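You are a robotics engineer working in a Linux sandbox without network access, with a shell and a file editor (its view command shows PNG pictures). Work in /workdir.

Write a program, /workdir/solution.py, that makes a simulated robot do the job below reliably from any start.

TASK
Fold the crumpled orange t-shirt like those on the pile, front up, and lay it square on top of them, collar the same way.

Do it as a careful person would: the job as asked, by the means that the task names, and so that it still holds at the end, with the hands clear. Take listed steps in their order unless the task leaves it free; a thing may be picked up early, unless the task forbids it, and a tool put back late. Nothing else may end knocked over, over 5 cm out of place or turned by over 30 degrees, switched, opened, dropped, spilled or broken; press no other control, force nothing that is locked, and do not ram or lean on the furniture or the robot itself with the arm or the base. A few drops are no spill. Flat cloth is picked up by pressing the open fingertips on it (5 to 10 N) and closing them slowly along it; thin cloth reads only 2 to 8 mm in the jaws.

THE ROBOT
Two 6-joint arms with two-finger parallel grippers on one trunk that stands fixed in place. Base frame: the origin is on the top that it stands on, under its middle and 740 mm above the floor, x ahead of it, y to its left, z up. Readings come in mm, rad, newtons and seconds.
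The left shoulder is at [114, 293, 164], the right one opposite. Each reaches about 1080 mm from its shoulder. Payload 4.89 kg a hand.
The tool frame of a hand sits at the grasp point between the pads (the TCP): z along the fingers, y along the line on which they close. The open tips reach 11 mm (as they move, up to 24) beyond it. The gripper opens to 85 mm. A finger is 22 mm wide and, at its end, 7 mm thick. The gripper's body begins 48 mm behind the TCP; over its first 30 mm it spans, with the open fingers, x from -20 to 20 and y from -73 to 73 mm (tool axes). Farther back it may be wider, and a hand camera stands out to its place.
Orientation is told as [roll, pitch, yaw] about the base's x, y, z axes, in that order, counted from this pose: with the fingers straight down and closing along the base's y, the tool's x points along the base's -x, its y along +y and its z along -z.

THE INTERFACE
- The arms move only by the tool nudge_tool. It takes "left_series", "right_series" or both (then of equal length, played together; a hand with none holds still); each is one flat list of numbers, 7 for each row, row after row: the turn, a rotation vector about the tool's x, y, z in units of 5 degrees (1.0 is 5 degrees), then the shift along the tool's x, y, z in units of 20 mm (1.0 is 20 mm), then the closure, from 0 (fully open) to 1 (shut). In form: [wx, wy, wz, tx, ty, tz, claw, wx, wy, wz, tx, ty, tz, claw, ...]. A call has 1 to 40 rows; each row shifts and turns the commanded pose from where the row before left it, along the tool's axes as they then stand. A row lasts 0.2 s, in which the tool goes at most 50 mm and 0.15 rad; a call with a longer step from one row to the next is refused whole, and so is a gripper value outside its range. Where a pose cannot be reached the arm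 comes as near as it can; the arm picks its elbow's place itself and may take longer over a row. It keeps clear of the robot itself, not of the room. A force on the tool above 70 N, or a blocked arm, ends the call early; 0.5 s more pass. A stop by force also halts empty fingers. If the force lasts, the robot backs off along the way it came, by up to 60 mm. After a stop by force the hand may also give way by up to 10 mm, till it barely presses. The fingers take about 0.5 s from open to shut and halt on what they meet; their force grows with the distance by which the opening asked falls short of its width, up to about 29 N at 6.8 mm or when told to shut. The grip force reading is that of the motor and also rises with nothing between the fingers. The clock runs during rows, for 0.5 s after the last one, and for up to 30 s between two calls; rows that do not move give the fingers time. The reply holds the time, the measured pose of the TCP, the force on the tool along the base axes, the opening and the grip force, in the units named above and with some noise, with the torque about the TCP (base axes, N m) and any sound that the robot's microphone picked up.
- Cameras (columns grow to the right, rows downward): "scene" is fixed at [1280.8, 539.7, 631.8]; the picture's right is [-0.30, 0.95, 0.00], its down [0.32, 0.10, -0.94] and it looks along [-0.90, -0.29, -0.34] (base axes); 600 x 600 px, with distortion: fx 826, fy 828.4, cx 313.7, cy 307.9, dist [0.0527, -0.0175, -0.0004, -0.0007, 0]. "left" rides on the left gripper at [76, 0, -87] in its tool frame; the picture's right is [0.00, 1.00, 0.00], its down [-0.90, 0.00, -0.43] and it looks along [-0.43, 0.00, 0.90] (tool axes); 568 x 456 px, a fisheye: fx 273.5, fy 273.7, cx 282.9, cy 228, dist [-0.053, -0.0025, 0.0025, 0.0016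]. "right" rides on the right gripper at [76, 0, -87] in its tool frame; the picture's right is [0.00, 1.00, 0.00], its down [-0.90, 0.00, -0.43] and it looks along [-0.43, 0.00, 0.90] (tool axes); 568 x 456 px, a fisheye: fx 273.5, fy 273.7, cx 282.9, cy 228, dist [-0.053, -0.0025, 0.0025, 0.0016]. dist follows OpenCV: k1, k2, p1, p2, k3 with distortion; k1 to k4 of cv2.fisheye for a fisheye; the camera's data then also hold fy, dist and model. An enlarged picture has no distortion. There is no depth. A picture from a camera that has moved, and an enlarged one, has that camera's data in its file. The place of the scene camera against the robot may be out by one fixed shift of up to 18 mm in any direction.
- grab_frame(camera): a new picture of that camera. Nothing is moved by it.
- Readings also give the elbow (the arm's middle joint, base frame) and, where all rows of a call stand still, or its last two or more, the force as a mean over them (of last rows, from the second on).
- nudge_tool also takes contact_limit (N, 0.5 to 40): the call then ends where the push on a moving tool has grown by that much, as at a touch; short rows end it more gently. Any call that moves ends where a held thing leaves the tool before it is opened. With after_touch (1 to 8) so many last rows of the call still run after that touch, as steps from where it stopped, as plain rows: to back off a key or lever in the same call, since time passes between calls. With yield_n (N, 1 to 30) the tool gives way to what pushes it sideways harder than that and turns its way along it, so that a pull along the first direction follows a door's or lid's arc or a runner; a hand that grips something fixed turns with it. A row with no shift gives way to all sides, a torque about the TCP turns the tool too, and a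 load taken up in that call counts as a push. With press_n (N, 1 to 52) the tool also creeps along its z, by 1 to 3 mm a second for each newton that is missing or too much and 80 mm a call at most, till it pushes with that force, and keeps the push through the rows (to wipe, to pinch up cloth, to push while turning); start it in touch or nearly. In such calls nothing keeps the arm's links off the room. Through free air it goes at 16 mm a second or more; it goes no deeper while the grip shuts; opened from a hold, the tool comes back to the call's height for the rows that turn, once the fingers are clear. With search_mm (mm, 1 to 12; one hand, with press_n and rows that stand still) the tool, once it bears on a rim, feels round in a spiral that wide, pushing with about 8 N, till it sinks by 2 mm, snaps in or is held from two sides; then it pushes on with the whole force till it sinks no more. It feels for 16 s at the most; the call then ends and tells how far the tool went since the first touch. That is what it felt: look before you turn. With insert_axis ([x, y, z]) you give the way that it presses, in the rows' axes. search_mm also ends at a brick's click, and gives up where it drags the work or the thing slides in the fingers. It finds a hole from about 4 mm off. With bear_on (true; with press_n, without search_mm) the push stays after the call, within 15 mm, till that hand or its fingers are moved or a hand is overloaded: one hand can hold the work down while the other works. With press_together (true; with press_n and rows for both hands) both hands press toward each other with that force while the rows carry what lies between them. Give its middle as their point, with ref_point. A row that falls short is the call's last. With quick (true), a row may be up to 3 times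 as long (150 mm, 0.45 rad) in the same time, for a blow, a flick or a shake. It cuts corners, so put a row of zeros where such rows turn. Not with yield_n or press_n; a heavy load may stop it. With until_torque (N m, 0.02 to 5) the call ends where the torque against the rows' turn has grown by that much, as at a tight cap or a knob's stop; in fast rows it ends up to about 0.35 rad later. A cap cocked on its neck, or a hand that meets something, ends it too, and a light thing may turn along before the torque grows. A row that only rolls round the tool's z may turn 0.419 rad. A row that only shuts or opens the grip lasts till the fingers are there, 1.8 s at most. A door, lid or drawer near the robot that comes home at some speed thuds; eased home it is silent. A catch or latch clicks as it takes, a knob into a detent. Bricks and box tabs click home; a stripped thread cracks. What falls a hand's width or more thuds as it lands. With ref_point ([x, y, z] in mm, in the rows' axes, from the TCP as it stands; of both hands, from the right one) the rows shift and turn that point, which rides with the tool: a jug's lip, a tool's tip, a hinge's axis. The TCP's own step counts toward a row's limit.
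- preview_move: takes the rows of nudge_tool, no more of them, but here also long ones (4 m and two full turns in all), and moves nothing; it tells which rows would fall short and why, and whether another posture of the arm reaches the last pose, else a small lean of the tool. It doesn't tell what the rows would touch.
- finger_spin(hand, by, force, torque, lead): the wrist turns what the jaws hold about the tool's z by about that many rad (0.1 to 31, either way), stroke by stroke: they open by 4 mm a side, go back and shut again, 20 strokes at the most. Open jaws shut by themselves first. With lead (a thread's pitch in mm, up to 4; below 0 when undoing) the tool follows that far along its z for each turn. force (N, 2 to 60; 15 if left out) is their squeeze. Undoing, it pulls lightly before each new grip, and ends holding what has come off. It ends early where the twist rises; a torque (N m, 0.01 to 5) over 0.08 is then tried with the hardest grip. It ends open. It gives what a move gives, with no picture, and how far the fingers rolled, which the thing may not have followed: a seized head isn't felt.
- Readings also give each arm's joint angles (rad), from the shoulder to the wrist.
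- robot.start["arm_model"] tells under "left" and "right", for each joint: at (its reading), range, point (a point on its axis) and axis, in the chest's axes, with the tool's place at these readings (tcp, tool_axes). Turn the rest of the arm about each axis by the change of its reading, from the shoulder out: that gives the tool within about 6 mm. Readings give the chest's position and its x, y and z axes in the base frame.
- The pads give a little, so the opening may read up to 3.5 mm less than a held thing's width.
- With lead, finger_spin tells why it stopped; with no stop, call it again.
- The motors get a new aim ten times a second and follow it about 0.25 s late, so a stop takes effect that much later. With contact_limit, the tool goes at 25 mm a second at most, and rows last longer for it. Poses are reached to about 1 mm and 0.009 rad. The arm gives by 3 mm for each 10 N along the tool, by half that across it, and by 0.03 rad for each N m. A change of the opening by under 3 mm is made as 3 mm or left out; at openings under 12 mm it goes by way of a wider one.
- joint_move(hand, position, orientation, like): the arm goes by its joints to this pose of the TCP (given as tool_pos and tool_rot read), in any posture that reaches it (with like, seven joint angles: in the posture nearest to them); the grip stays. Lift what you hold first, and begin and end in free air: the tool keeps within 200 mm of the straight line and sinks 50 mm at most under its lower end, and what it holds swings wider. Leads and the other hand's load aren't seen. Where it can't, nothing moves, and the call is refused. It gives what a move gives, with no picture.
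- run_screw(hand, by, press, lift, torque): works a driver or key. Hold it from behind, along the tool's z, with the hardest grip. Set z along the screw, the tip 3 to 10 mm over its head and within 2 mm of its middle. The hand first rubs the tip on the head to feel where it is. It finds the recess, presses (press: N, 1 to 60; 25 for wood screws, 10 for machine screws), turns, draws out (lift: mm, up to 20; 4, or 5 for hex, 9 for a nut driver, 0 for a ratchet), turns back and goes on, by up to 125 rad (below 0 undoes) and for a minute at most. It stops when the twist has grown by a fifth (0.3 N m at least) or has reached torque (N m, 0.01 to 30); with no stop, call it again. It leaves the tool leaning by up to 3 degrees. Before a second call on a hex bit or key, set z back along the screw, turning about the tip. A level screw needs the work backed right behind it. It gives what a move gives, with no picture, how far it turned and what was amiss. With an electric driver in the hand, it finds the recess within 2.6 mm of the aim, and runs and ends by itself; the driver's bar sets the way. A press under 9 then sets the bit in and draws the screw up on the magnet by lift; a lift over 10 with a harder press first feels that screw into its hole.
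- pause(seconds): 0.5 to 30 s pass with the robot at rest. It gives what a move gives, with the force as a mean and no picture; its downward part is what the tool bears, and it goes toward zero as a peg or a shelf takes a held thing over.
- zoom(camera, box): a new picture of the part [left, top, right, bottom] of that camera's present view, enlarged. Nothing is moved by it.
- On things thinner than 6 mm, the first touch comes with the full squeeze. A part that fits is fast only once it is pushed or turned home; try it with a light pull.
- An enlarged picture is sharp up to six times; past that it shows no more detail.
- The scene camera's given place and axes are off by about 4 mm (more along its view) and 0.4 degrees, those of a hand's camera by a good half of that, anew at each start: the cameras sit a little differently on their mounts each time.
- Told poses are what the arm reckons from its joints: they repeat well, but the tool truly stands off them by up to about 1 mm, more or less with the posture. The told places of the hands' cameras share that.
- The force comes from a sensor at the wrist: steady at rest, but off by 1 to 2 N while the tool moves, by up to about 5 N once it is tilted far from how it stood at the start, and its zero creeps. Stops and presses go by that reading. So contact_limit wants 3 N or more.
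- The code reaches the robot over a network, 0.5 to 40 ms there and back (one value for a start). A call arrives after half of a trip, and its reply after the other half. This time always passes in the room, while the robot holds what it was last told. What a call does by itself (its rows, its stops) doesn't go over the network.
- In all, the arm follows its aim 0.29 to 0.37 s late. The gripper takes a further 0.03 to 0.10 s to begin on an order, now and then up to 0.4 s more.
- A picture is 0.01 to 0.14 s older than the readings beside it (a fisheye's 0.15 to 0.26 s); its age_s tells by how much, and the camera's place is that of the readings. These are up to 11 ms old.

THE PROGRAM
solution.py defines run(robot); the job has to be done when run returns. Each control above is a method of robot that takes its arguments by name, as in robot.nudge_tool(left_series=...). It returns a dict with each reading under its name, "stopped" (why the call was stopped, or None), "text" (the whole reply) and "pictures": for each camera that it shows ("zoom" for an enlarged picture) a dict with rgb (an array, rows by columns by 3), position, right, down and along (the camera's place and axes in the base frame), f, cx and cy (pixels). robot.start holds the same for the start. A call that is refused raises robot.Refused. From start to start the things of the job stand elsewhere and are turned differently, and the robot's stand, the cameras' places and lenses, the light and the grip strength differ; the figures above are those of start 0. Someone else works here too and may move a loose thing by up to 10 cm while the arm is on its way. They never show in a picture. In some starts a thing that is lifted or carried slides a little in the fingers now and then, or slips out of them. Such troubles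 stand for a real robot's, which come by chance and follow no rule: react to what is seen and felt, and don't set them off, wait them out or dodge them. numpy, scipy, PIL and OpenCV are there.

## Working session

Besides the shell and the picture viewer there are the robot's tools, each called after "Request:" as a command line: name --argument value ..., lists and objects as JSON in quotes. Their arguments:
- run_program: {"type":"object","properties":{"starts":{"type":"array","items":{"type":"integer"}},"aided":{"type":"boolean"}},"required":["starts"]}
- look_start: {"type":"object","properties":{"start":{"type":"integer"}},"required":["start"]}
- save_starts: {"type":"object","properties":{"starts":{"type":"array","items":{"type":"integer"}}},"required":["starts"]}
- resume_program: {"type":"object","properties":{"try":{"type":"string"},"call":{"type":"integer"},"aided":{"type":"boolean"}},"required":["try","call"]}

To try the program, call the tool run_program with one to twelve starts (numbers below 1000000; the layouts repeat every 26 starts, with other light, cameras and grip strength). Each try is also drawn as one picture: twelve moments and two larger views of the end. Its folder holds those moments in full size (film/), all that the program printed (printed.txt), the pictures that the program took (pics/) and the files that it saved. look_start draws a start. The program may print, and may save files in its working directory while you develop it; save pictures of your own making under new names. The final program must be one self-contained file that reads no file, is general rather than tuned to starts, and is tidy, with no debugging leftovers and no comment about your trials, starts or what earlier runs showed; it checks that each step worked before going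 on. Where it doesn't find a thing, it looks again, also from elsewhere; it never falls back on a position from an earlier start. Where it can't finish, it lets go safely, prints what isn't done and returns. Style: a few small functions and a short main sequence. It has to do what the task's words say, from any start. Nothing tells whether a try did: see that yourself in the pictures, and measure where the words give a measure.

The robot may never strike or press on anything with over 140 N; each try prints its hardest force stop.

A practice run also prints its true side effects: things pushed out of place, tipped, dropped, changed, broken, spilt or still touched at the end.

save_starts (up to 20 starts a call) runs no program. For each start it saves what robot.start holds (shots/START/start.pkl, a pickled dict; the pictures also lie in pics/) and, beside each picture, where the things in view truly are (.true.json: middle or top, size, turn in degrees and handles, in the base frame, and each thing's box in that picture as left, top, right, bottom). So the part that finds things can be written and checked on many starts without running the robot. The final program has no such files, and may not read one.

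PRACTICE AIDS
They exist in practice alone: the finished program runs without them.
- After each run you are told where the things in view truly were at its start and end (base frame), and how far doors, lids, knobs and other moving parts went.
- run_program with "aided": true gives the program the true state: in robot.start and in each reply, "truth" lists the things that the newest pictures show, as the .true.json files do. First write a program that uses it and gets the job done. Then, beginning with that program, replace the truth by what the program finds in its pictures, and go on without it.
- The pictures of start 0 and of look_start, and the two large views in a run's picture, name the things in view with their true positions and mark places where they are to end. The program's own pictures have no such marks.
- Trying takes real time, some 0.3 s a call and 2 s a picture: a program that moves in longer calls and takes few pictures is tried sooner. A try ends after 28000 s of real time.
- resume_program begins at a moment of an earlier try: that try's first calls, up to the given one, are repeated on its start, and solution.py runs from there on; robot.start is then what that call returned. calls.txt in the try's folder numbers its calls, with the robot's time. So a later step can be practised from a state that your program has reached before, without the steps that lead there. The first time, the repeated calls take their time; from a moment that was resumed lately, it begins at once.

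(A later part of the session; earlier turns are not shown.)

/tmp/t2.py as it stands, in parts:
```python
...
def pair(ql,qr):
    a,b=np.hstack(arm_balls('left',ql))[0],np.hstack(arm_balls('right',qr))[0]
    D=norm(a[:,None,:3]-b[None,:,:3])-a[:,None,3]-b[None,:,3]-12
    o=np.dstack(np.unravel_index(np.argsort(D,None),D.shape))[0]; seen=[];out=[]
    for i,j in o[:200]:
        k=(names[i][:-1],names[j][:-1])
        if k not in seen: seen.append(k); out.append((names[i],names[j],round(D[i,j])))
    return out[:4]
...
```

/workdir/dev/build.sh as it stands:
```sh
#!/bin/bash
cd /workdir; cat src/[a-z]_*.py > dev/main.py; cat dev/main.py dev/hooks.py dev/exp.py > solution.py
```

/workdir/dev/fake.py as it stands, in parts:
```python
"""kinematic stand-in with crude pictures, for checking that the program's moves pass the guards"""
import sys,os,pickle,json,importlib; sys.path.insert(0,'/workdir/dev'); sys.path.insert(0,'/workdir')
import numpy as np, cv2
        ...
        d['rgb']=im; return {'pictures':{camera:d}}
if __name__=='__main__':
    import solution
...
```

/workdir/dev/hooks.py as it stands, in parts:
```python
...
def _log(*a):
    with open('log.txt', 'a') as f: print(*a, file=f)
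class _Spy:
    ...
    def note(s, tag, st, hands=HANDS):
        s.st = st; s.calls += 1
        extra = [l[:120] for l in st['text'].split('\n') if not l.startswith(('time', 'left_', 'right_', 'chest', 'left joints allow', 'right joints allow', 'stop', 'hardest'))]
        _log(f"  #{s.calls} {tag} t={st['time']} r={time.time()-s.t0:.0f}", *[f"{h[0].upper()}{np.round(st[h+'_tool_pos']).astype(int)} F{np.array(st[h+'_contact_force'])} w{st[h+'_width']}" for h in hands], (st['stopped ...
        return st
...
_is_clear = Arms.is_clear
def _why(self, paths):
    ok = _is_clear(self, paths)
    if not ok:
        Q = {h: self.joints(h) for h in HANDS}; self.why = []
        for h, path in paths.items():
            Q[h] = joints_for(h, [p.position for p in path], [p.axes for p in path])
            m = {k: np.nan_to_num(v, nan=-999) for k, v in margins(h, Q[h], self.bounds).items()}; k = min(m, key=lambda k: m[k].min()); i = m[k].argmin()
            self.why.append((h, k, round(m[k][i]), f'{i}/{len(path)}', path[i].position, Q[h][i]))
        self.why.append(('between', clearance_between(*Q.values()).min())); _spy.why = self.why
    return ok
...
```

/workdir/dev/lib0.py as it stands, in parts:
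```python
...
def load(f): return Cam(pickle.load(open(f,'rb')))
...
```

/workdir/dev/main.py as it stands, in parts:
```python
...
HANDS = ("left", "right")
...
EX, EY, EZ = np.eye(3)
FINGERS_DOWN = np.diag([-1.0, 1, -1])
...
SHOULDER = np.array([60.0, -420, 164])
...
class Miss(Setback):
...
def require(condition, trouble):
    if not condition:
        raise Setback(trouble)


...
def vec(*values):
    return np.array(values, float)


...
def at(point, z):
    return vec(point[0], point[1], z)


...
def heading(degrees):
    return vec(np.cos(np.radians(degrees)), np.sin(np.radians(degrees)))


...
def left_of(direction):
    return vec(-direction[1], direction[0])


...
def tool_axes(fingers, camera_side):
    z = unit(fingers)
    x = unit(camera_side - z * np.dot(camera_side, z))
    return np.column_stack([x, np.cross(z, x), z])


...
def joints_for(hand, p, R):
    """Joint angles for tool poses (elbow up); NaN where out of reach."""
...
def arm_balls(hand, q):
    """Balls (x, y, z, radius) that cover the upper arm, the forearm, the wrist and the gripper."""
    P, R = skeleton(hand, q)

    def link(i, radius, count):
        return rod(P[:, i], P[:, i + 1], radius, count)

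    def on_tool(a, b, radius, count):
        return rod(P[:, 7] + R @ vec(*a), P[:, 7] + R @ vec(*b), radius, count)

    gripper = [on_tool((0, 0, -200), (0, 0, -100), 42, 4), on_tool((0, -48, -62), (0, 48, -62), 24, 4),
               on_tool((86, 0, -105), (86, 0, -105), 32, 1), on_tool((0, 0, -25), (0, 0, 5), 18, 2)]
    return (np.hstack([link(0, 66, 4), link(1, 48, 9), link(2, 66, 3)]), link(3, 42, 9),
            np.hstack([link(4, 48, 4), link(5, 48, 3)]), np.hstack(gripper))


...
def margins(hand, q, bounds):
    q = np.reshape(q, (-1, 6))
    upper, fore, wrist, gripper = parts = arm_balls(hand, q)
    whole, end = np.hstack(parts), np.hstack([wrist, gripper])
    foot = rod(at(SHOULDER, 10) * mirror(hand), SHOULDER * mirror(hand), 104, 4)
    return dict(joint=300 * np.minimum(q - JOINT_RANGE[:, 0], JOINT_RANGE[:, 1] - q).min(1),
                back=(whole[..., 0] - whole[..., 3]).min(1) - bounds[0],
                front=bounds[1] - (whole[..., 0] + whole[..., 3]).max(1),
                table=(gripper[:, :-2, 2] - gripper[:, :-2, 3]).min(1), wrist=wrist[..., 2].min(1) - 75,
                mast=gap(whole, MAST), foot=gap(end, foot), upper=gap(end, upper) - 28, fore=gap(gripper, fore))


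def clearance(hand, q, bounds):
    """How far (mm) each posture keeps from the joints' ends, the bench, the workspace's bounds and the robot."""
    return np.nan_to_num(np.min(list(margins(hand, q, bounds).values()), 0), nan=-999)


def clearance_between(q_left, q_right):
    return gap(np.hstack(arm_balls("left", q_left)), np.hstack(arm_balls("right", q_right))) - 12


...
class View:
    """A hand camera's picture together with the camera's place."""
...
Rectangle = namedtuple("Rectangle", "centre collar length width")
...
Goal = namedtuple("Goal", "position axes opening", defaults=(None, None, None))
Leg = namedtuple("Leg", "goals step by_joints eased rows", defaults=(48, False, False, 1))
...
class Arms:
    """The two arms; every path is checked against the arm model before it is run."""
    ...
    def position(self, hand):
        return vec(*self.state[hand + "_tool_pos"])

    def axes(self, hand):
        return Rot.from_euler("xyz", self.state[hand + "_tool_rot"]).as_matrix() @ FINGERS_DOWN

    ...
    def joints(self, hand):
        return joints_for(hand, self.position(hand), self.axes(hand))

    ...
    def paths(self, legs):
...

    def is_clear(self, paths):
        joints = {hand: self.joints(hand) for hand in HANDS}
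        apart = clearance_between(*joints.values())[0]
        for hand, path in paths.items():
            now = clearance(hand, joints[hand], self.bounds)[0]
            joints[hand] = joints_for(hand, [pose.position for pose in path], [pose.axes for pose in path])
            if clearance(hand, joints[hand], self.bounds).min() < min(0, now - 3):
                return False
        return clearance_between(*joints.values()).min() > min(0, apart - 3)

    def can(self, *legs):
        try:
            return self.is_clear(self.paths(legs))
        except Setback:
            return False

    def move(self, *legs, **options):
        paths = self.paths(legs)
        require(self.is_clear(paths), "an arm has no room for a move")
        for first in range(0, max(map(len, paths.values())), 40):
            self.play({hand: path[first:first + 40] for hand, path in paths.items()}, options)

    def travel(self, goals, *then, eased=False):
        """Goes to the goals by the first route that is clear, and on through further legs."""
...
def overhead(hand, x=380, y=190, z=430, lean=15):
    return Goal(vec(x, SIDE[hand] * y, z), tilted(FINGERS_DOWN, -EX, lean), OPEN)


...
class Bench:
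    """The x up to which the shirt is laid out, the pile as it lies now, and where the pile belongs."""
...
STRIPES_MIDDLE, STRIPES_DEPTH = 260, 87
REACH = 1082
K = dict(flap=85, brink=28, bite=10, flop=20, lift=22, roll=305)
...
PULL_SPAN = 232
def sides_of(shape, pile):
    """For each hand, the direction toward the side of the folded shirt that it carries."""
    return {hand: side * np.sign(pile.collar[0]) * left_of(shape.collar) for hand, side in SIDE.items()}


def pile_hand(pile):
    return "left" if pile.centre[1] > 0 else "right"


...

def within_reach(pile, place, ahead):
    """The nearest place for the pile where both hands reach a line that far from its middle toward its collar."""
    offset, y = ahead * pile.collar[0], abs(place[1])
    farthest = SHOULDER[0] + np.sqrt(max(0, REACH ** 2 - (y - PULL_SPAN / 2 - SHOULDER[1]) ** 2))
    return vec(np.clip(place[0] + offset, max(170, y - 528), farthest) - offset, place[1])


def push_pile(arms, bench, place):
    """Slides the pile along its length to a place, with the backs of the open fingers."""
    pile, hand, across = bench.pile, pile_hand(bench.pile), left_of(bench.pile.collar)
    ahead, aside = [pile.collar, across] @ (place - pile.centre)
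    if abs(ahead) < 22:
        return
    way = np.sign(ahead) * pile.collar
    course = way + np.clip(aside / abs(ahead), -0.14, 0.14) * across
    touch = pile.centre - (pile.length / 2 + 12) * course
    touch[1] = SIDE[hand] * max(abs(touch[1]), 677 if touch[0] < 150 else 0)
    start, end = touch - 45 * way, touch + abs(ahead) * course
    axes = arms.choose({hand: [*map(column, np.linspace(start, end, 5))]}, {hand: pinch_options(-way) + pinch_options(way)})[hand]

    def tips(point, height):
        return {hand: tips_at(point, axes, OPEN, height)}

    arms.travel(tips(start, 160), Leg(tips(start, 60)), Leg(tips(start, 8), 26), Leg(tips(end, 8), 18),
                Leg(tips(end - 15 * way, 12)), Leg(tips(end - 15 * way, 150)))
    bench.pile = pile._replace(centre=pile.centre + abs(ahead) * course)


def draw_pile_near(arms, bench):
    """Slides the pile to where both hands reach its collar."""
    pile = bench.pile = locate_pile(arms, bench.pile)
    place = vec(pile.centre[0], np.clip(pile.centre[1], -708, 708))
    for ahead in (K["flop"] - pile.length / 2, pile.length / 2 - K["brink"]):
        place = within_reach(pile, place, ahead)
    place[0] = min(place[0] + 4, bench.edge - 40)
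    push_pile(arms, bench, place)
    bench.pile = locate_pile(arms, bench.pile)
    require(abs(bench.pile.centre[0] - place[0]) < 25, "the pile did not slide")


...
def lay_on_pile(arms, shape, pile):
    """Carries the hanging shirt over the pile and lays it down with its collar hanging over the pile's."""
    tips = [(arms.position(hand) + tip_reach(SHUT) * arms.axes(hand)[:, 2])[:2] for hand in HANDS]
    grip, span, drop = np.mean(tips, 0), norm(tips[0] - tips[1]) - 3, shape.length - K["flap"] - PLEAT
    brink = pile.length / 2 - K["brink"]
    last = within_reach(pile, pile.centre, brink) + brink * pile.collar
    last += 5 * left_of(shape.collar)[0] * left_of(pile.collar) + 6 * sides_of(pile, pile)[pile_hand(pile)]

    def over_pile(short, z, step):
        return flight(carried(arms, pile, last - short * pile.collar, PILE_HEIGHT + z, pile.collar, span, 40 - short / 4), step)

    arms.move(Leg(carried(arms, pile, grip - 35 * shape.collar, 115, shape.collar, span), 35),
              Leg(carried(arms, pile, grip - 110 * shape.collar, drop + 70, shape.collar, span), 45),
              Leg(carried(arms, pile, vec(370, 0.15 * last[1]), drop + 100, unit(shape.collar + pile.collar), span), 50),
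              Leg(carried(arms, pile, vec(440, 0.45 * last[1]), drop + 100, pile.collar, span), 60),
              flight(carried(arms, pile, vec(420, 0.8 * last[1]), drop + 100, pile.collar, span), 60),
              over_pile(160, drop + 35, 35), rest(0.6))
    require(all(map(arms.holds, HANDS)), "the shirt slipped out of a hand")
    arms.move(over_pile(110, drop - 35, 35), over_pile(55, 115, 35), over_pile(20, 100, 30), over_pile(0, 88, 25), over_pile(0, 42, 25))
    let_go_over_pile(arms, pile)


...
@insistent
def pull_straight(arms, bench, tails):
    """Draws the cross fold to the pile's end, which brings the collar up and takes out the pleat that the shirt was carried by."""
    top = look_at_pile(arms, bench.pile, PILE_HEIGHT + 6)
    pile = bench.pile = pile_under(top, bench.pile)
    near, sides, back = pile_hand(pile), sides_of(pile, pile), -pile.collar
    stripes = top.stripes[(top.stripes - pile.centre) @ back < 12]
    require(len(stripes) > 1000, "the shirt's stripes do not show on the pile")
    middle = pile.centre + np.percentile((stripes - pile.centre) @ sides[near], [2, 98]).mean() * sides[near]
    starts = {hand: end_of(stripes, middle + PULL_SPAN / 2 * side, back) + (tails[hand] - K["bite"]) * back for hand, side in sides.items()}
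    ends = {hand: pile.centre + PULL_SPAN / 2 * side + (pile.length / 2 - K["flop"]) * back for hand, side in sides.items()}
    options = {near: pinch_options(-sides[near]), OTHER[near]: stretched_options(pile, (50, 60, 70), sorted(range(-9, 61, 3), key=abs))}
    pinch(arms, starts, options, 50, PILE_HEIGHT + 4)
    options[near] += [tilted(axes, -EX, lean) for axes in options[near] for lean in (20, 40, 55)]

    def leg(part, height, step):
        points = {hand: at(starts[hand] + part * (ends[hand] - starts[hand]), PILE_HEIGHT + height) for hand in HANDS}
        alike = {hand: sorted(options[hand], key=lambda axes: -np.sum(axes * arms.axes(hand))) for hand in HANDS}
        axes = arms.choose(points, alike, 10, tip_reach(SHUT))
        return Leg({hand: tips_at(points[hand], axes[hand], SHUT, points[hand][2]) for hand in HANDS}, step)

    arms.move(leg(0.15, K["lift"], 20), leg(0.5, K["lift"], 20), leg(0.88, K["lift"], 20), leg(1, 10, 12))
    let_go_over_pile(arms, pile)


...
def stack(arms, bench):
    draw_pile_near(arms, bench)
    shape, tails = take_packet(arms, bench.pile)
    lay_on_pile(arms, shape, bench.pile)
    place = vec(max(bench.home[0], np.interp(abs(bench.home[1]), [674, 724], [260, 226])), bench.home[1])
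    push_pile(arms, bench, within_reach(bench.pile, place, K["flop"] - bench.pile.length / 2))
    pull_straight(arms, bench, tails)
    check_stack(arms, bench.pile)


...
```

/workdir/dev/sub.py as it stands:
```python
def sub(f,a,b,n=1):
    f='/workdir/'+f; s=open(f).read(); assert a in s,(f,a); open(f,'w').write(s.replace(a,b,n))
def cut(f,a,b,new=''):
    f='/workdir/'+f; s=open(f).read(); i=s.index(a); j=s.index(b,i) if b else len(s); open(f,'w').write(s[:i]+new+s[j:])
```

View /workdir/view/a.png

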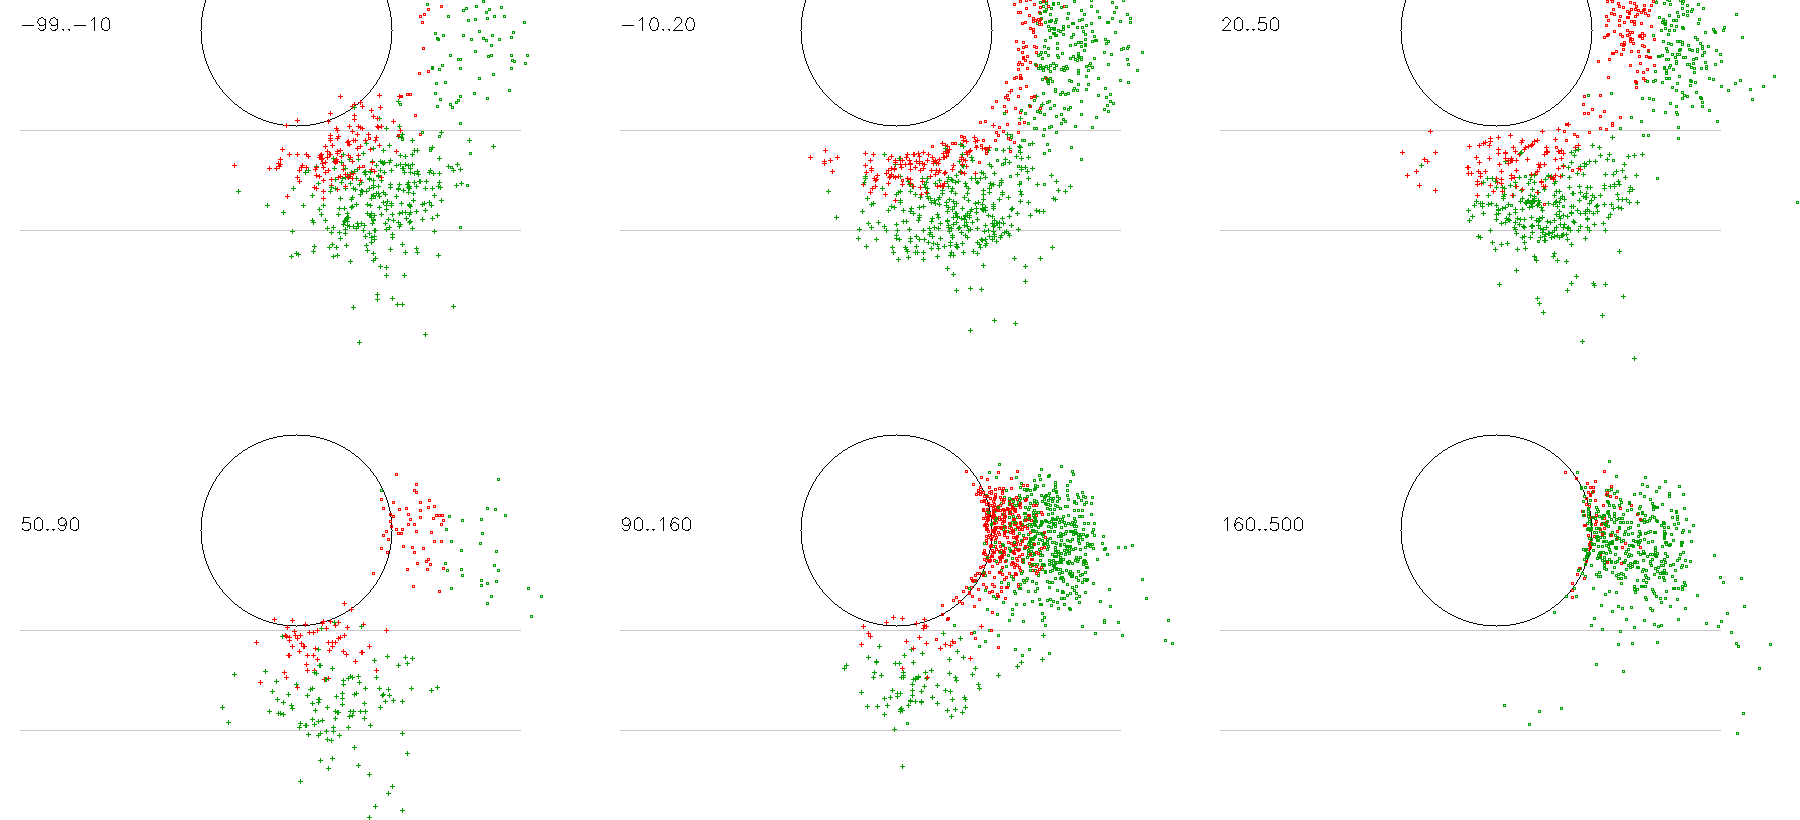

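```bash
cd /workdir && cat > /tmp/t6.py <<'EOF'
import sys; sys.path.insert(0,'/tmp')
from t2 import *
import main
class R: start=pickle.load(open('/workdir/shots/0/start.pkl','rb'))
a=Arms(R); a.bounds=[-255,900]; a.state=dict(a.state)
def setto(f):
    d=pickle.load(open(glob.glob(f)[0],'rb'))
    for h in HANDS: a.state[h+'_tool_pos'],a.state[h+'_tool_rot']=d['tcp'][h]
    return d
class Done(Exception): pass
def show(*legs,**o):
    P=a.paths(legs)
    for i in range(len(P['left'])):
        q={h:joints_for(h,P[h][i].position,P[h][i].axes) for h in HANDS}; p=pair(q['left'],q['right'])
        if p[0][2]<40: print(i+1,*[(P[h][i].position.astype(int),P[h][i].axes[:,2]) for h in HANDS],p)
    for h in HANDS: a.state[h+'_tool_pos'],a.state[h+'_tool_rot']=P[h][-1].position,Rot.from_matrix(P[h][-1].axes@FINGERS_DOWN).as_euler('xyz')
    show.n-=1
    if show.n==0: raise Done
a.move=show
d=setto('/workdir/runs/024_start15/p21*'); main.look_down=lambda *x,**k:[View(d)]
show.n=1
with suppress(Done): pull_straight(a,Bench(410,Rectangle(vec(229,721),vec(-1,0),355.1,282.4),0),dict(left=66.8,right=64.8))
print(24)
for h,p in (('left',(172,-97,33)),('right',(388,-96,33))): a.state[h+'_tool_pos']=p; a.state[h+'_tool_rot']=(0,0,0); a.state[h+'_width']=10; a.opening[h]=0
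show.n=2; K['flap']=95
with suppress(Done): lay_on_pile(a,Rectangle(vec(274,-60),vec(0,-1),348,300),Rectangle(vec(319,666),vec(-1,0),358,276))
EOF
python /tmp/t6.py | sed 's/array//g'
```

```text
9 (([256, 850, 175]), ([-0.06, -0.6 , -0.8 ])) (([299, 570, 177]), ([-0.43,  0.69, -0.58])) [('up2', 'knuck0', 34), ('up4', 'cam0', 38), ('sh3', 'knuck0', 38), ('up2', 'tool3', 54)]
10 (([239, 854, 147]), ([-0.01, -0.64, -0.77])) (([237, 594, 144]), ([-0.51,  0.7 , -0.5 ])) [('sh3', 'w13', 17), ('sh3', 'w20', 17), ('sh3', 'knuck0', 17), ('up3', 'cam0', 20)]
11 (([239, 854, 119]), ([-0.01, -0.64, -0.77])) (([237, 594, 116]), ([-0.51,  0.7 , -0.5 ])) [('sh3', 'w20', 11), ('sh3', 'w13', 11), ('sh3', 'knuck0', 18), ('sh3', 'tool2', 23)]
12 (([239, 854,  90]), ([-0.01, -0.64, -0.77])) (([237, 594,  87]), ([-0.51,  0.7 , -0.5 ])) [('sh3', 'w20', 11), ('sh3', 'w13', 11), ('sh3', 'tool2', 22), ('sh3', 'knuck0', 25)]
13 (([239, 854,  80]), ([-0.01, -0.64, -0.77])) (([237, 594,  77]), ([-0.51,  0.7 , -0.5 ])) [('sh3', 'w13', 13), ('sh3', 'w20', 13), ('sh3', 'tool1', 22), ('sh3', 'knuck0', 29)]
14 (([239, 854,  70]), ([-0.01, -0.64, -0.77])) (([237, 594,  67]), ([-0.51,  0.7 , -0.5 ])) [('sh3', 'w20', 15), ('sh3', 'w13', 15), ('sh3', 'tool1', 23), ('up0', 'w13', 33)]
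24
1 (([172, -88,  59]), ([ 0.,  0., -1.])) (([387, -87,  59]), ([ 0.,  0., -1.])) [('w22', 'w20', 28), ('w22', 'w13', 28), ('tool0', 'w13', 40), ('tool0', 'w20', 40)]
2 (([172, -79,  85]), ([ 0.,  0., -1.])) (([387, -78,  85]), ([ 0.,  0., -1.])) [('w22', 'w13', 29), ('w22', 'w20', 29), ('tool0', 'w20', 41), ('tool0', 'w13', 41)]
3 (([173, -70, 112]), ([ 0.,  0., -1.])) (([386, -70, 112]), ([ 0.,  0., -1.])) [('w22', 'w20', 29), ('w22', 'w13', 29), ('tool0', 'w13', 42), ('tool0', 'w20', 42)]
4 (([173, -61, 138]), ([ 0.,  0., -1.])) (([386, -61, 138]), ([ 0.,  0., -1.])) [('w22', 'w13', 30), ('w22', 'w20', 30), ('tool3', 'cam0', 41), ('tool0', 'w13', 42)]
5 (([173, -42, 169]), ([ 0.,  0., -1.])) (([386, -42, 169]), ([ 0.,  0., -1.])) [('w22', 'w20', 33), ('w22', 'w13', 33), ('tool3', 'cam0', 41), ('tool0', 'w20', 45)]
6 (([173, -24, 200]), ([ 0.,  0., -1.])) (([386, -24, 200]), ([ 0.,  0., -1.])) [('w22', 'w13', 36), ('w22', 'w20', 36), ('tool3', 'cam0', 41), ('tool0', 'w13', 48)]
7 (([173,  -5, 231]), ([ 0.,  0., -1.])) (([386,  -5, 231]), ([ 0.,  0., -1.])) [('w22', 'w13', 38), ('w22', 'w20', 38), ('tool3', 'cam0', 41), ('tool0', 'w13', 50)]
9 (([197,  45, 268]), ([ 0.,  0., -1.])) (([398,  15, 268]), ([ 0.,  0., -1.])) [('tool3', 'cam0', 31), ('w22', 'w20', 45), ('w22', 'w13', 45), ('tool0', 'w13', 56)]
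10 (([221,  78, 274]), ([ 0.,  0., -1.])) (([410,  17, 274]), ([ 0.,  0., -1.])) [('tool3', 'cam0', 26), ('knuck2', 'cam0', 52), ('w22', 'w20', 55), ('w22', 'w13', 55)]
11 (([246, 110, 280]), ([ 0.,  0., -1.])) (([421,  20, 280]), ([ 0.,  0., -1.])) [('tool3', 'cam0', 26), ('knuck1', 'cam0', 52), ('w22', 'w13', 70), ('w22', 'w20', 70)]
12 (([270, 142, 286]), ([ 0.,  0., -1.])) (([433,  22, 286]), ([ 0.,  0., -1.])) [('tool3', 'cam0', 31), ('knuck1', 'cam0', 57), ('fing0', 'cam0', 80), ('w22', 'w21', 86)]
14 (([323, 221, 292]), ([ 0.,  0., -1.])) (([444,  58, 292]), ([ 0.,  0., -1.])) [('tool3', 'cam0', 31), ('knuck2', 'cam0', 57), ('fing0', 'cam0', 80), ('w22', 'cam0', 88)]
15 (([352, 267, 292]), ([ 0.,  0., -1.])) (([443,  92, 292]), ([ 0.,  0., -1.])) [('tool3', 'cam0', 26), ('knuck2', 'cam0', 52), ('fing0', 'cam0', 75), ('w22', 'cam0', 85)]
16 (([381, 314, 292]), ([ 0.,  0., -1.])) (([442, 126, 292]), ([ 0.,  0., -1.])) [('tool3', 'cam0', 26), ('knuck1', 'cam0', 52), ('fing0', 'cam0', 75), ('w22', 'cam0', 85)]
17 (([410, 360, 292]), ([ 0.,  0., -1.])) (([441, 159, 292]), ([ 0.,  0., -1.])) [('tool3', 'cam0', 31), ('knuck1', 'cam0', 57), ('fing0', 'cam0', 80), ('w22', 'cam0', 88)]
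30 (([344, 758, 270]), ([ 0.,  0., -1.])) (([349, 540, 252]), ([ 0.11,  0.89, -0.44])) [('up2', 'w20', 29), ('up2', 'w13', 29), ('up3', 'tool0', 49), ('sh3', 'w20', 50)]
31 (([330, 773, 266]), ([ 0.,  0., -1.])) (([327, 538, 251]), ([ 0.1 ,  0.93, -0.34])) [('up2', 'w21', 20), ('up3', 'tool0', 24), ('up2', 'w13', 24), ('sh3', 'w20', 29)]
32 (([330, 773, 266]), ([ 0.,  0., -1.])) (([327, 538, 251]), ([ 0.1 ,  0.93, -0.34])) [('up2', 'w21', 20), ('up3', 'tool0', 24), ('up2', 'w13', 24), ('sh3', 'w20', 29)]
33 (([330, 773, 266]), ([ 0.,  0., -1.])) (([327, 538, 251]), ([ 0.1 ,  0.93, -0.34])) [('up2', 'w21', 20), ('up3', 'tool0', 24), ('up2', 'w13', 24), ('sh3', 'w20', 29)]
34 (([330, 773, 266]), ([ 0.,  0., -1.])) (([327, 538, 251]), ([ 0.1 ,  0.93, -0.34])) [('up2', 'w21', 20), ('up3', 'tool0', 24), ('up2', 'w13', 24), ('sh3', 'w20', 29)]
1 (([315, 774, 241]), ([-0.07, -0.  , -1.  ])) (([313, 540, 226]), ([ 0.02,  0.94, -0.35])) [('sh3', 'w13', 21), ('sh3', 'w20', 21), ('up2', 'w21', 22), ('up2', 'tool0', 25)]
2 (([300, 774, 218]), ([-0.14, -0.  , -0.99])) (([298, 540, 203]), ([-0.05,  0.94, -0.35])) [('sh3', 'w20', 16), ('sh3', 'w13', 16), ('up2', 'tool0', 22), ('up2', 'w22', 28)]
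3 (([285, 773, 196]), ([-0.22, -0.  , -0.98])) (([283, 538, 181]), ([-0.13,  0.93, -0.34])) [('sh3', 'tool2', 15), ('sh3', 'w20', 16), ('sh3', 'w13', 16), ('up1', 'tool1', 18)]
4 (([267, 770, 182]), ([-0.38, -0.02, -0.93])) (([266, 540, 172]), ([-0.23,  0.91, -0.35])) [('sh3', 'tool2', 15), ('sh3', 'w13', 15), ('sh3', 'w20', 15), ('sh3', 'knuck0', 19)]
5 (([252, 770, 175]), ([-0.53, -0.03, -0.85])) (([250, 541, 166]), ([-0.32,  0.88, -0.35])) [('sh3', 'w13', 15), ('sh3', 'w20', 15), ('sh3', 'tool2', 15), ('sh3', 'knuck0', 18)]
6 (([240, 773, 171]), ([-0.66, -0.  , -0.75])) (([234, 540, 162]), ([-0.41,  0.84, -0.34])) [('sh3', 'w13', 16), ('sh3', 'w20', 16), ('sh3', 'knuck0', 17), ('sh3', 'tool2', 17)]
7 (([222, 770, 158]), ([-0.8 , -0.03, -0.6 ])) (([219, 542, 152]), ([-0.51,  0.78, -0.35])) [('sh2', 'knuck0', 16), ('sh3', 'w20', 16), ('sh3', 'w13', 16), ('sh3', 'tool2', 22)]
8 (([211, 773, 149]), ([-0.91, -0.  , -0.42])) (([204, 543, 147]), ([-0.6 ,  0.72, -0.34])) [('sh2', 'knuck0', 14), ('sh3', 'w13', 18), ('sh3', 'w20', 18), ('sh3', 'tool2', 28)]
9 (([199, 773, 144]), ([-0.87, -0.01, -0.5 ])) (([197, 548, 137]), ([-0.7 ,  0.62, -0.36])) [('sh2', 'knuck0', 19), ('sh3', 'w13', 20), ('sh3', 'w20', 20), ('up0', 'w13', 38)]
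10 (([189, 773, 140]), ([-0.82, -0.  , -0.57])) (([188, 548, 135]), ([-0.78,  0.53, -0.34])) [('sh2', 'knuck0', 17), ('sh3', 'w20', 25), ('sh3', 'w13', 25), ('up0', 'knuck0', 37)]
11 (([189, 774, 125]), ([-0.82, -0.  , -0.57])) (([188, 549, 116]), ([-0.74,  0.57, -0.35])) [('sh3', 'w13', 16), ('sh3', 'w20', 16), ('sh2', 'knuck0', 17), ('up0', 'w20', 34)]
12 (([189, 774, 109]), ([-0.82, -0.  , -0.57])) (([187, 548, 101]), ([-0.7 ,  0.62, -0.36])) [('sh3', 'w13', 13), ('sh3', 'w20', 13), ('sh2', 'knuck0', 16), ('sh3', 'tool2', 26)]
13 (([189, 773,  94]), ([-0.82, -0.  , -0.57])) (([185, 544,  89]), ([-0.65,  0.68, -0.34])) [('sh2', 'knuck0', 14), ('sh3', 'tool1', 14), ('sh3', 'w20', 17), ('sh3', 'w13', 17)]
```

```bash
cd /workdir && python - <<'EOF'
import sys; sys.path.insert(0,'dev')
from sub import *
sub('src/a_core.py','''    """Balls (x, y, z, radius) that cover the upper arm, the forearm, the wrist and the gripper."""''','''    """Balls (x, y, z, radius) that cover the upper arm, the forearm, the wrist, the gripper and the upper arm's thick root."""''')
sub('src/a_core.py','np.hstack(gripper))','np.hstack(gripper), link(1, 72, 10)[:, :3])')
sub('src/a_core.py','upper, fore, wrist, gripper = parts = arm_balls(hand, q)','upper, fore, wrist, gripper = parts = arm_balls(hand, q)[:4]')
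sub('src/c_move.py','def is_clear(self, paths):','def is_clear(self, paths, least_apart=0):')
sub('src/c_move.py','> min(0, apart - 3)','> min(least_apart, apart - 3)')
sub('src/c_move.py','require(self.is_clear(paths), "an arm','require(self.is_clear(paths, -20), "an arm')
sub('src/c_move.py','return self.is_clear(self.paths(legs))','return self.is_clear(self.paths(legs), 8)')
sub('src/c_move.py','def is_clear(self, paths, least_apart=0):','def is_clear(self, paths, least_apart):')
sub('dev/hooks.py','''def _why(self, paths):
    ok = _is_clear(self, paths)
''','''def _why(self, paths, least):
    ok = _is_clear(self, paths, least)
    if ok and least < 0:
        Q = {h: joints_for(h, [p.position for p in paths[h]], [p.axes for p in paths[h]]) if h in paths else self.joints(h) for h in HANDS}; g = clearance_between(*Q.values())
        if g.min() < 16: _log('  tight', round(g.min()), f'{g.argmin() + 1}/{len(g)}')
''')
sub('dev/hooks.py',"extra = [l[:120]","extra = [l[:170]")
cut('src/g_stack.py','def within_reach','def push_pile','''def reach_range(y):
    """The least and the most x at which both hands can work on a pile that lies at a y."""
    return np.interp(abs(y), [674, 724], [228, 208]), SHOULDER[0] + np.sqrt(max(0, REACH ** 2 - (abs(y) - PULL_SPAN / 2 - SHOULDER[1]) ** 2))


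def within_reach(pile, place, lines):
    """The nearest place for the pile where both hands reach the lines that far from its middle toward its collar."""
    x, y = place
    for offset in np.multiply(lines, pile.collar[0]):
        x = np.clip(x + offset, *reach_range(y)) - offset
    return vec(x, y)


''')
sub('src/g_stack.py','REACH = 1082','REACH = 1088')
sub('src/g_stack.py','flap=85','flap=80')
sub('src/g_stack.py','Leg(tips(start, 8), 26), Leg(tips(end, 8), 18)','Leg(tips(start, 4), 26), Leg(tips(end, 4), 18)')
cut('src/g_stack.py','    place = vec(pile.centre[0], np.clip','    push_pile(arms, bench, place)','''    lines = K["flop"] - pile.length / 2, pile.length / 2 - K["brink"]
    place = within_reach(pile, vec(pile.centre[0], np.clip(pile.centre[1], -712, 712)), lines)
    place[0] = min(place[0], bench.edge - 42)
''')
sub('src/g_stack.py','''    brink = pile.length / 2 - K["brink"]
    last = within_reach(pile, pile.centre, brink) + brink * pile.collar
''','''    last = pile.centre + (pile.length / 2 - K["brink"]) * pile.collar
    last[0] = max(last[0], reach_range(last[1])[0] - 20)
''')
cut('src/g_stack.py','    place = vec(max(bench.home[0]','    pull_straight(arms, bench, tails)\n','''    push_pile(arms, bench, within_reach(bench.pile, bench.home, (50, K["flop"] - bench.pile.length / 2)))
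''')
EOF
cat dev/sub.py; cat > /tmp/t7.py <<'EOF'
import sys; sys.path.insert(0,'/workdir/dev'); sys.path.insert(0,'/workdir')
import pickle, numpy as np, time
from main import *
import main
np.set_printoptions(suppress=True,precision=2,linewidth=200)
class R: start=pickle.load(open('/workdir/shots/0/start.pkl','rb'))
class A(Arms):
    def play(s,paths,o):
        Q={h:joints_for(h,[p.position for p in paths[h]],[p.axes for p in paths[h]]) if h in paths else s.joints(h) for h in HANDS}
        g=clearance_between(*Q.values()); c=min(clearance(h,Q[h],s.bounds).min() for h in paths)
        if g.min()<14 or c<6: s.log.append(f"{s.stage}{s.n}:{g.min():.0f}@{g.argmin()+1}/{len(g)},{c:.0f}")
        s.n+=1
        for h,P in paths.items(): s.put(h,P[-1])
    def put(s,h,g): s.state[h+'_tool_pos'],s.state[h+'_tool_rot']=g.position,Rot.from_matrix(g.axes@FINGERS_DOWN).as_euler('xyz'); s.opening[h]=g.opening; s.state[h+'_width']=max(g.opening,6)
def trial(edge,y,rng):
    a=A(R); a.bounds=[-255,900] if y>0 else [-550,660]; a.state=dict(a.state); a.log=[]
    def st(n): a.stage=n; a.n=0
    for h in HANDS: a.put(h,overhead(h))
    pile=Rectangle(vec(edge-197 if y>0 else 138,y+rng.uniform(-5,4)),heading((182 if y>0 else 0)+rng.uniform(-2,2)),rng.uniform(349,362),279); b=Bench(edge,pile,pile.centre)
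    def loc(arms,p):
        arms.travel({pile_hand(p):overhead(pile_hand(p),x=max(p.centre[0]+140,340),y=abs(p.centre[1]),z=440)}); return p._replace(centre=vec(p.centre[0]+rng.uniform(-6,4),b.home[1]+rng.uniform(-8,2)))
    main.locate_pile=loc
    try:
        st('draw'); draw_pile_near(a,b); a.log.append(f'x{b.pile.centre[0]:.0f}')
        shape=Rectangle(vec(rng.uniform(258,280),-60),heading(-90+rng.uniform(-3,6)),rng.uniform(338,368),rng.uniform(286,305)); S=sides_of(shape,pile)
        for h in HANDS: a.put(h,Goal(at(shape.centre+50*shape.collar+(shape.width/2-38)*S[h],34),tool_axes(-EZ,at(S[pile_hand(pile)],0)),0))
        st('lay'); lay_on_pile(a,shape,b.pile)
        st('back'); push_pile(a, b, within_reach(b.pile, b.home, (50, K["flop"] - b.pile.length / 2)))
        p=loc(a,b.pile); a.log.append(f'x{p.centre[0]:.0f}')
        class T: pass
        u,v=np.meshgrid(np.arange(-140,140,2),np.arange(0,80,2)); T.stripes=p.centre+np.outer(u+rng.uniform(-10,12),left_of(p.collar))+np.outer(v+52+rng.uniform(-8,8)+u*rng.uniform(-.08,.02),p.collar)
        main.look_at_pile=lambda *x:T; main.pile_under=lambda *x:p
        t=shape.length-295; st('pull'); pull_straight(a,b,dict(left=t+4,right=t-4)); st('home'); push_pile(a,b,b.home)
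    except Setback as e: a.log.append(f'!! {a.stage}{a.n} {e}')
    print(edge,y,*a.log)
if __name__=='__main__':
  rng=np.random.default_rng(0)
  for edge,y,n in ((465,674,5),(410,724,6),(465,724,2),(430,-677,2),(365,674,1),(315,674,1)):
    for _ in range(n): trial(edge,y,rng)
EOF
bash dev/build.sh; time python /tmp/t7.py
```

```text
def sub(f,a,b,n=1):
    f='/workdir/'+f; s=open(f).read(); assert a in s,(f,a); open(f,'w').write(s.replace(a,b,n))
def cut(f,a,b,new=''):
    f='/workdir/'+f; s=open(f).read(); i=s.index(a); j=s.index(b,i) if b else len(s); open(f,'w').write(s[:i]+new+s[j:])
465 674 x378 lay1:11@4/13,15 lay2:11@8/9,15 x272
465 674 x372 lay1:7@4/12,15 lay2:10@7/8,15 x281
465 674 x381 lay1:12@4/13,15 lay2:12@8/9,15 x275
465 674 x374 x272
465 674 x371 lay1:12@4/12,17 lay2:11@5/9,17 x276
410 724 x364 x257
410 724 x361 x263
410 724 x359 x252 pull0:12@10/14,37
410 724 x363 x257
410 724 x362 x259
410 724 x359 x263
465 724 x361 x256
465 724 x367 x252 pull0:13@9/13,19
430 -677 x367 lay1:28@1/11,6 lay2:161@9/9,6 x369 pull2:9@10/10,37 pull3:6@5/9,60
430 -677 draw1:293@35/35,4 x381 lay1:34@1/11,5 lay2:157@7/9,5 lay3:187@1/10,5 x381 pull2:10@10/10,58 pull3:10@4/9,56
365 674 draw1:319@30/30,6 x323 lay1:6@4/13,20 lay2:12@5/8,19 x275
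315 674 draw1:300@32/32,5 x270 lay2:11@7/8,17 x265
real	0m25.110s
user	0m24.787s
sys	0m0.230s
```

```bash
cd /workdir && python - <<'EOF'
import sys; sys.path.insert(0,'dev')
from sub import *
sub('src/a_core.py','link(1, 72, 10)','link(1, 80, 11)')
sub('src/c_move.py','self.is_clear(self.paths(legs), 8)','self.is_clear(self.paths(legs), 0)')
sub('src/c_move.py','self.is_clear(paths, -20)','self.is_clear(paths, -25)')
sub('dev/hooks.py','g.min() < 16','g.min() < 10')
EOF
sed -i 's/g.min()<14/g.min()<10/' /tmp/t7.py; bash dev/build.sh; time python /tmp/t7.py; cat > /tmp/t8.py <<'EOF'
import sys; sys.path.insert(0,'/workdir/dev')
import pickle,glob
from main import *
D=[]
for f in glob.glob('/workdir/runs/025_*/prev.pkl'):
    for tag,g,t in pickle.load(open(f,'rb')):
        if 'other arm' in t or 'every' in t: D.append((joints_for('left',*g['left'][:2])[0],joints_for('right',*g['right'][:2])[0],'other arm' in t))
QL,QR,H=[np.array(x) for x in zip(*D)]; g=clearance_between(QL,QR); print(np.sort(g[H])[-20:].round())
for a in range(-30,10,5): print(a,H[(g>=a)&(g<a+5)].mean().round(2),end='; ')
EOF
python /tmp/t8.py
```

```text
465 674 x378 lay1:7@5/12,17 x272
465 674 x372 lay1:3@4/14,19 x281
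465 674 x381 x275
465 674 x374 x272
465 674 x371 lay1:8@5/13,19 x276
410 724 x364 x257
410 724 x361 x263
410 724 x359 x252
410 724 x363 x257
410 724 x362 x259 pull0:9@11/14,32
410 724 x359 x263
465 724 x361 x256
465 724 x367 x252 pull0:4@9/13,19 pull1:4@1/6,23 pull2:9@1/13,26
430 -677 x367 lay1:24@1/11,6 lay2:153@9/9,6 x369 pull2:6@10/11,38 pull3:4@4/9,52
430 -677 draw1:293@35/35,4 x381 lay1:26@1/11,5 lay2:149@7/9,5 lay3:179@1/10,5 x381 pull2:7@10/10,63 pull3:4@4/9,56
365 674 draw1:319@30/30,6 x323 lay1:3@4/13,30 x275
315 674 draw1:300@32/32,5 x270 x265
[-9. -9. -9. -9. -9. -9. -8. -8. -8. -7. -7. -7. -6. -6. -5. -5. -4. -3.
 -2. -0.]
-30 0.91; -25 0.72; -20 0.45; -15 0.2; -10 0.06; -5 0.01; 0 0.0; 5 0.0; 
real	0m27.975s
user	0m27.864s
sys	0m0.207s
```

```bash
cd /workdir && python - <<'EOF'
import pickle,glob,cv2,numpy as np
ims=[]
for s in (2,5,13,21,6):
    f=sorted(glob.glob(f'runs/024_start{s}/*zoom_inspect*'))[1]; im=pickle.load(open(f,'rb'))['rgb'][:,:,::-1]; h=im.shape[0]; print(im.shape)
    ims.append(cv2.resize(im[int(.25*h):int(.85*h),int(.1*h):],(900,600),interpolation=cv2.INTER_CUBIC))
f=sorted(glob.glob(f'runs/024_start14/*zoom_inspect*'))[1]; im=pickle.load(open(f,'rb'))['rgb'][:,:,::-1]; ims.append(cv2.resize(im[int(.2*h):int(.8*h),:int(.9*h)],(900,600),interpolation=cv2.INTER_CUBIC))
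cv2.imwrite('view/a.png',np.vstack([np.hstack(ims[i:i+2]) for i in (0,2,4)]))
EOF
```

```text
(568, 568, 3)
(568, 568, 3)
(568, 568, 3)
(568, 568, 3)
(568, 568, 3)
```

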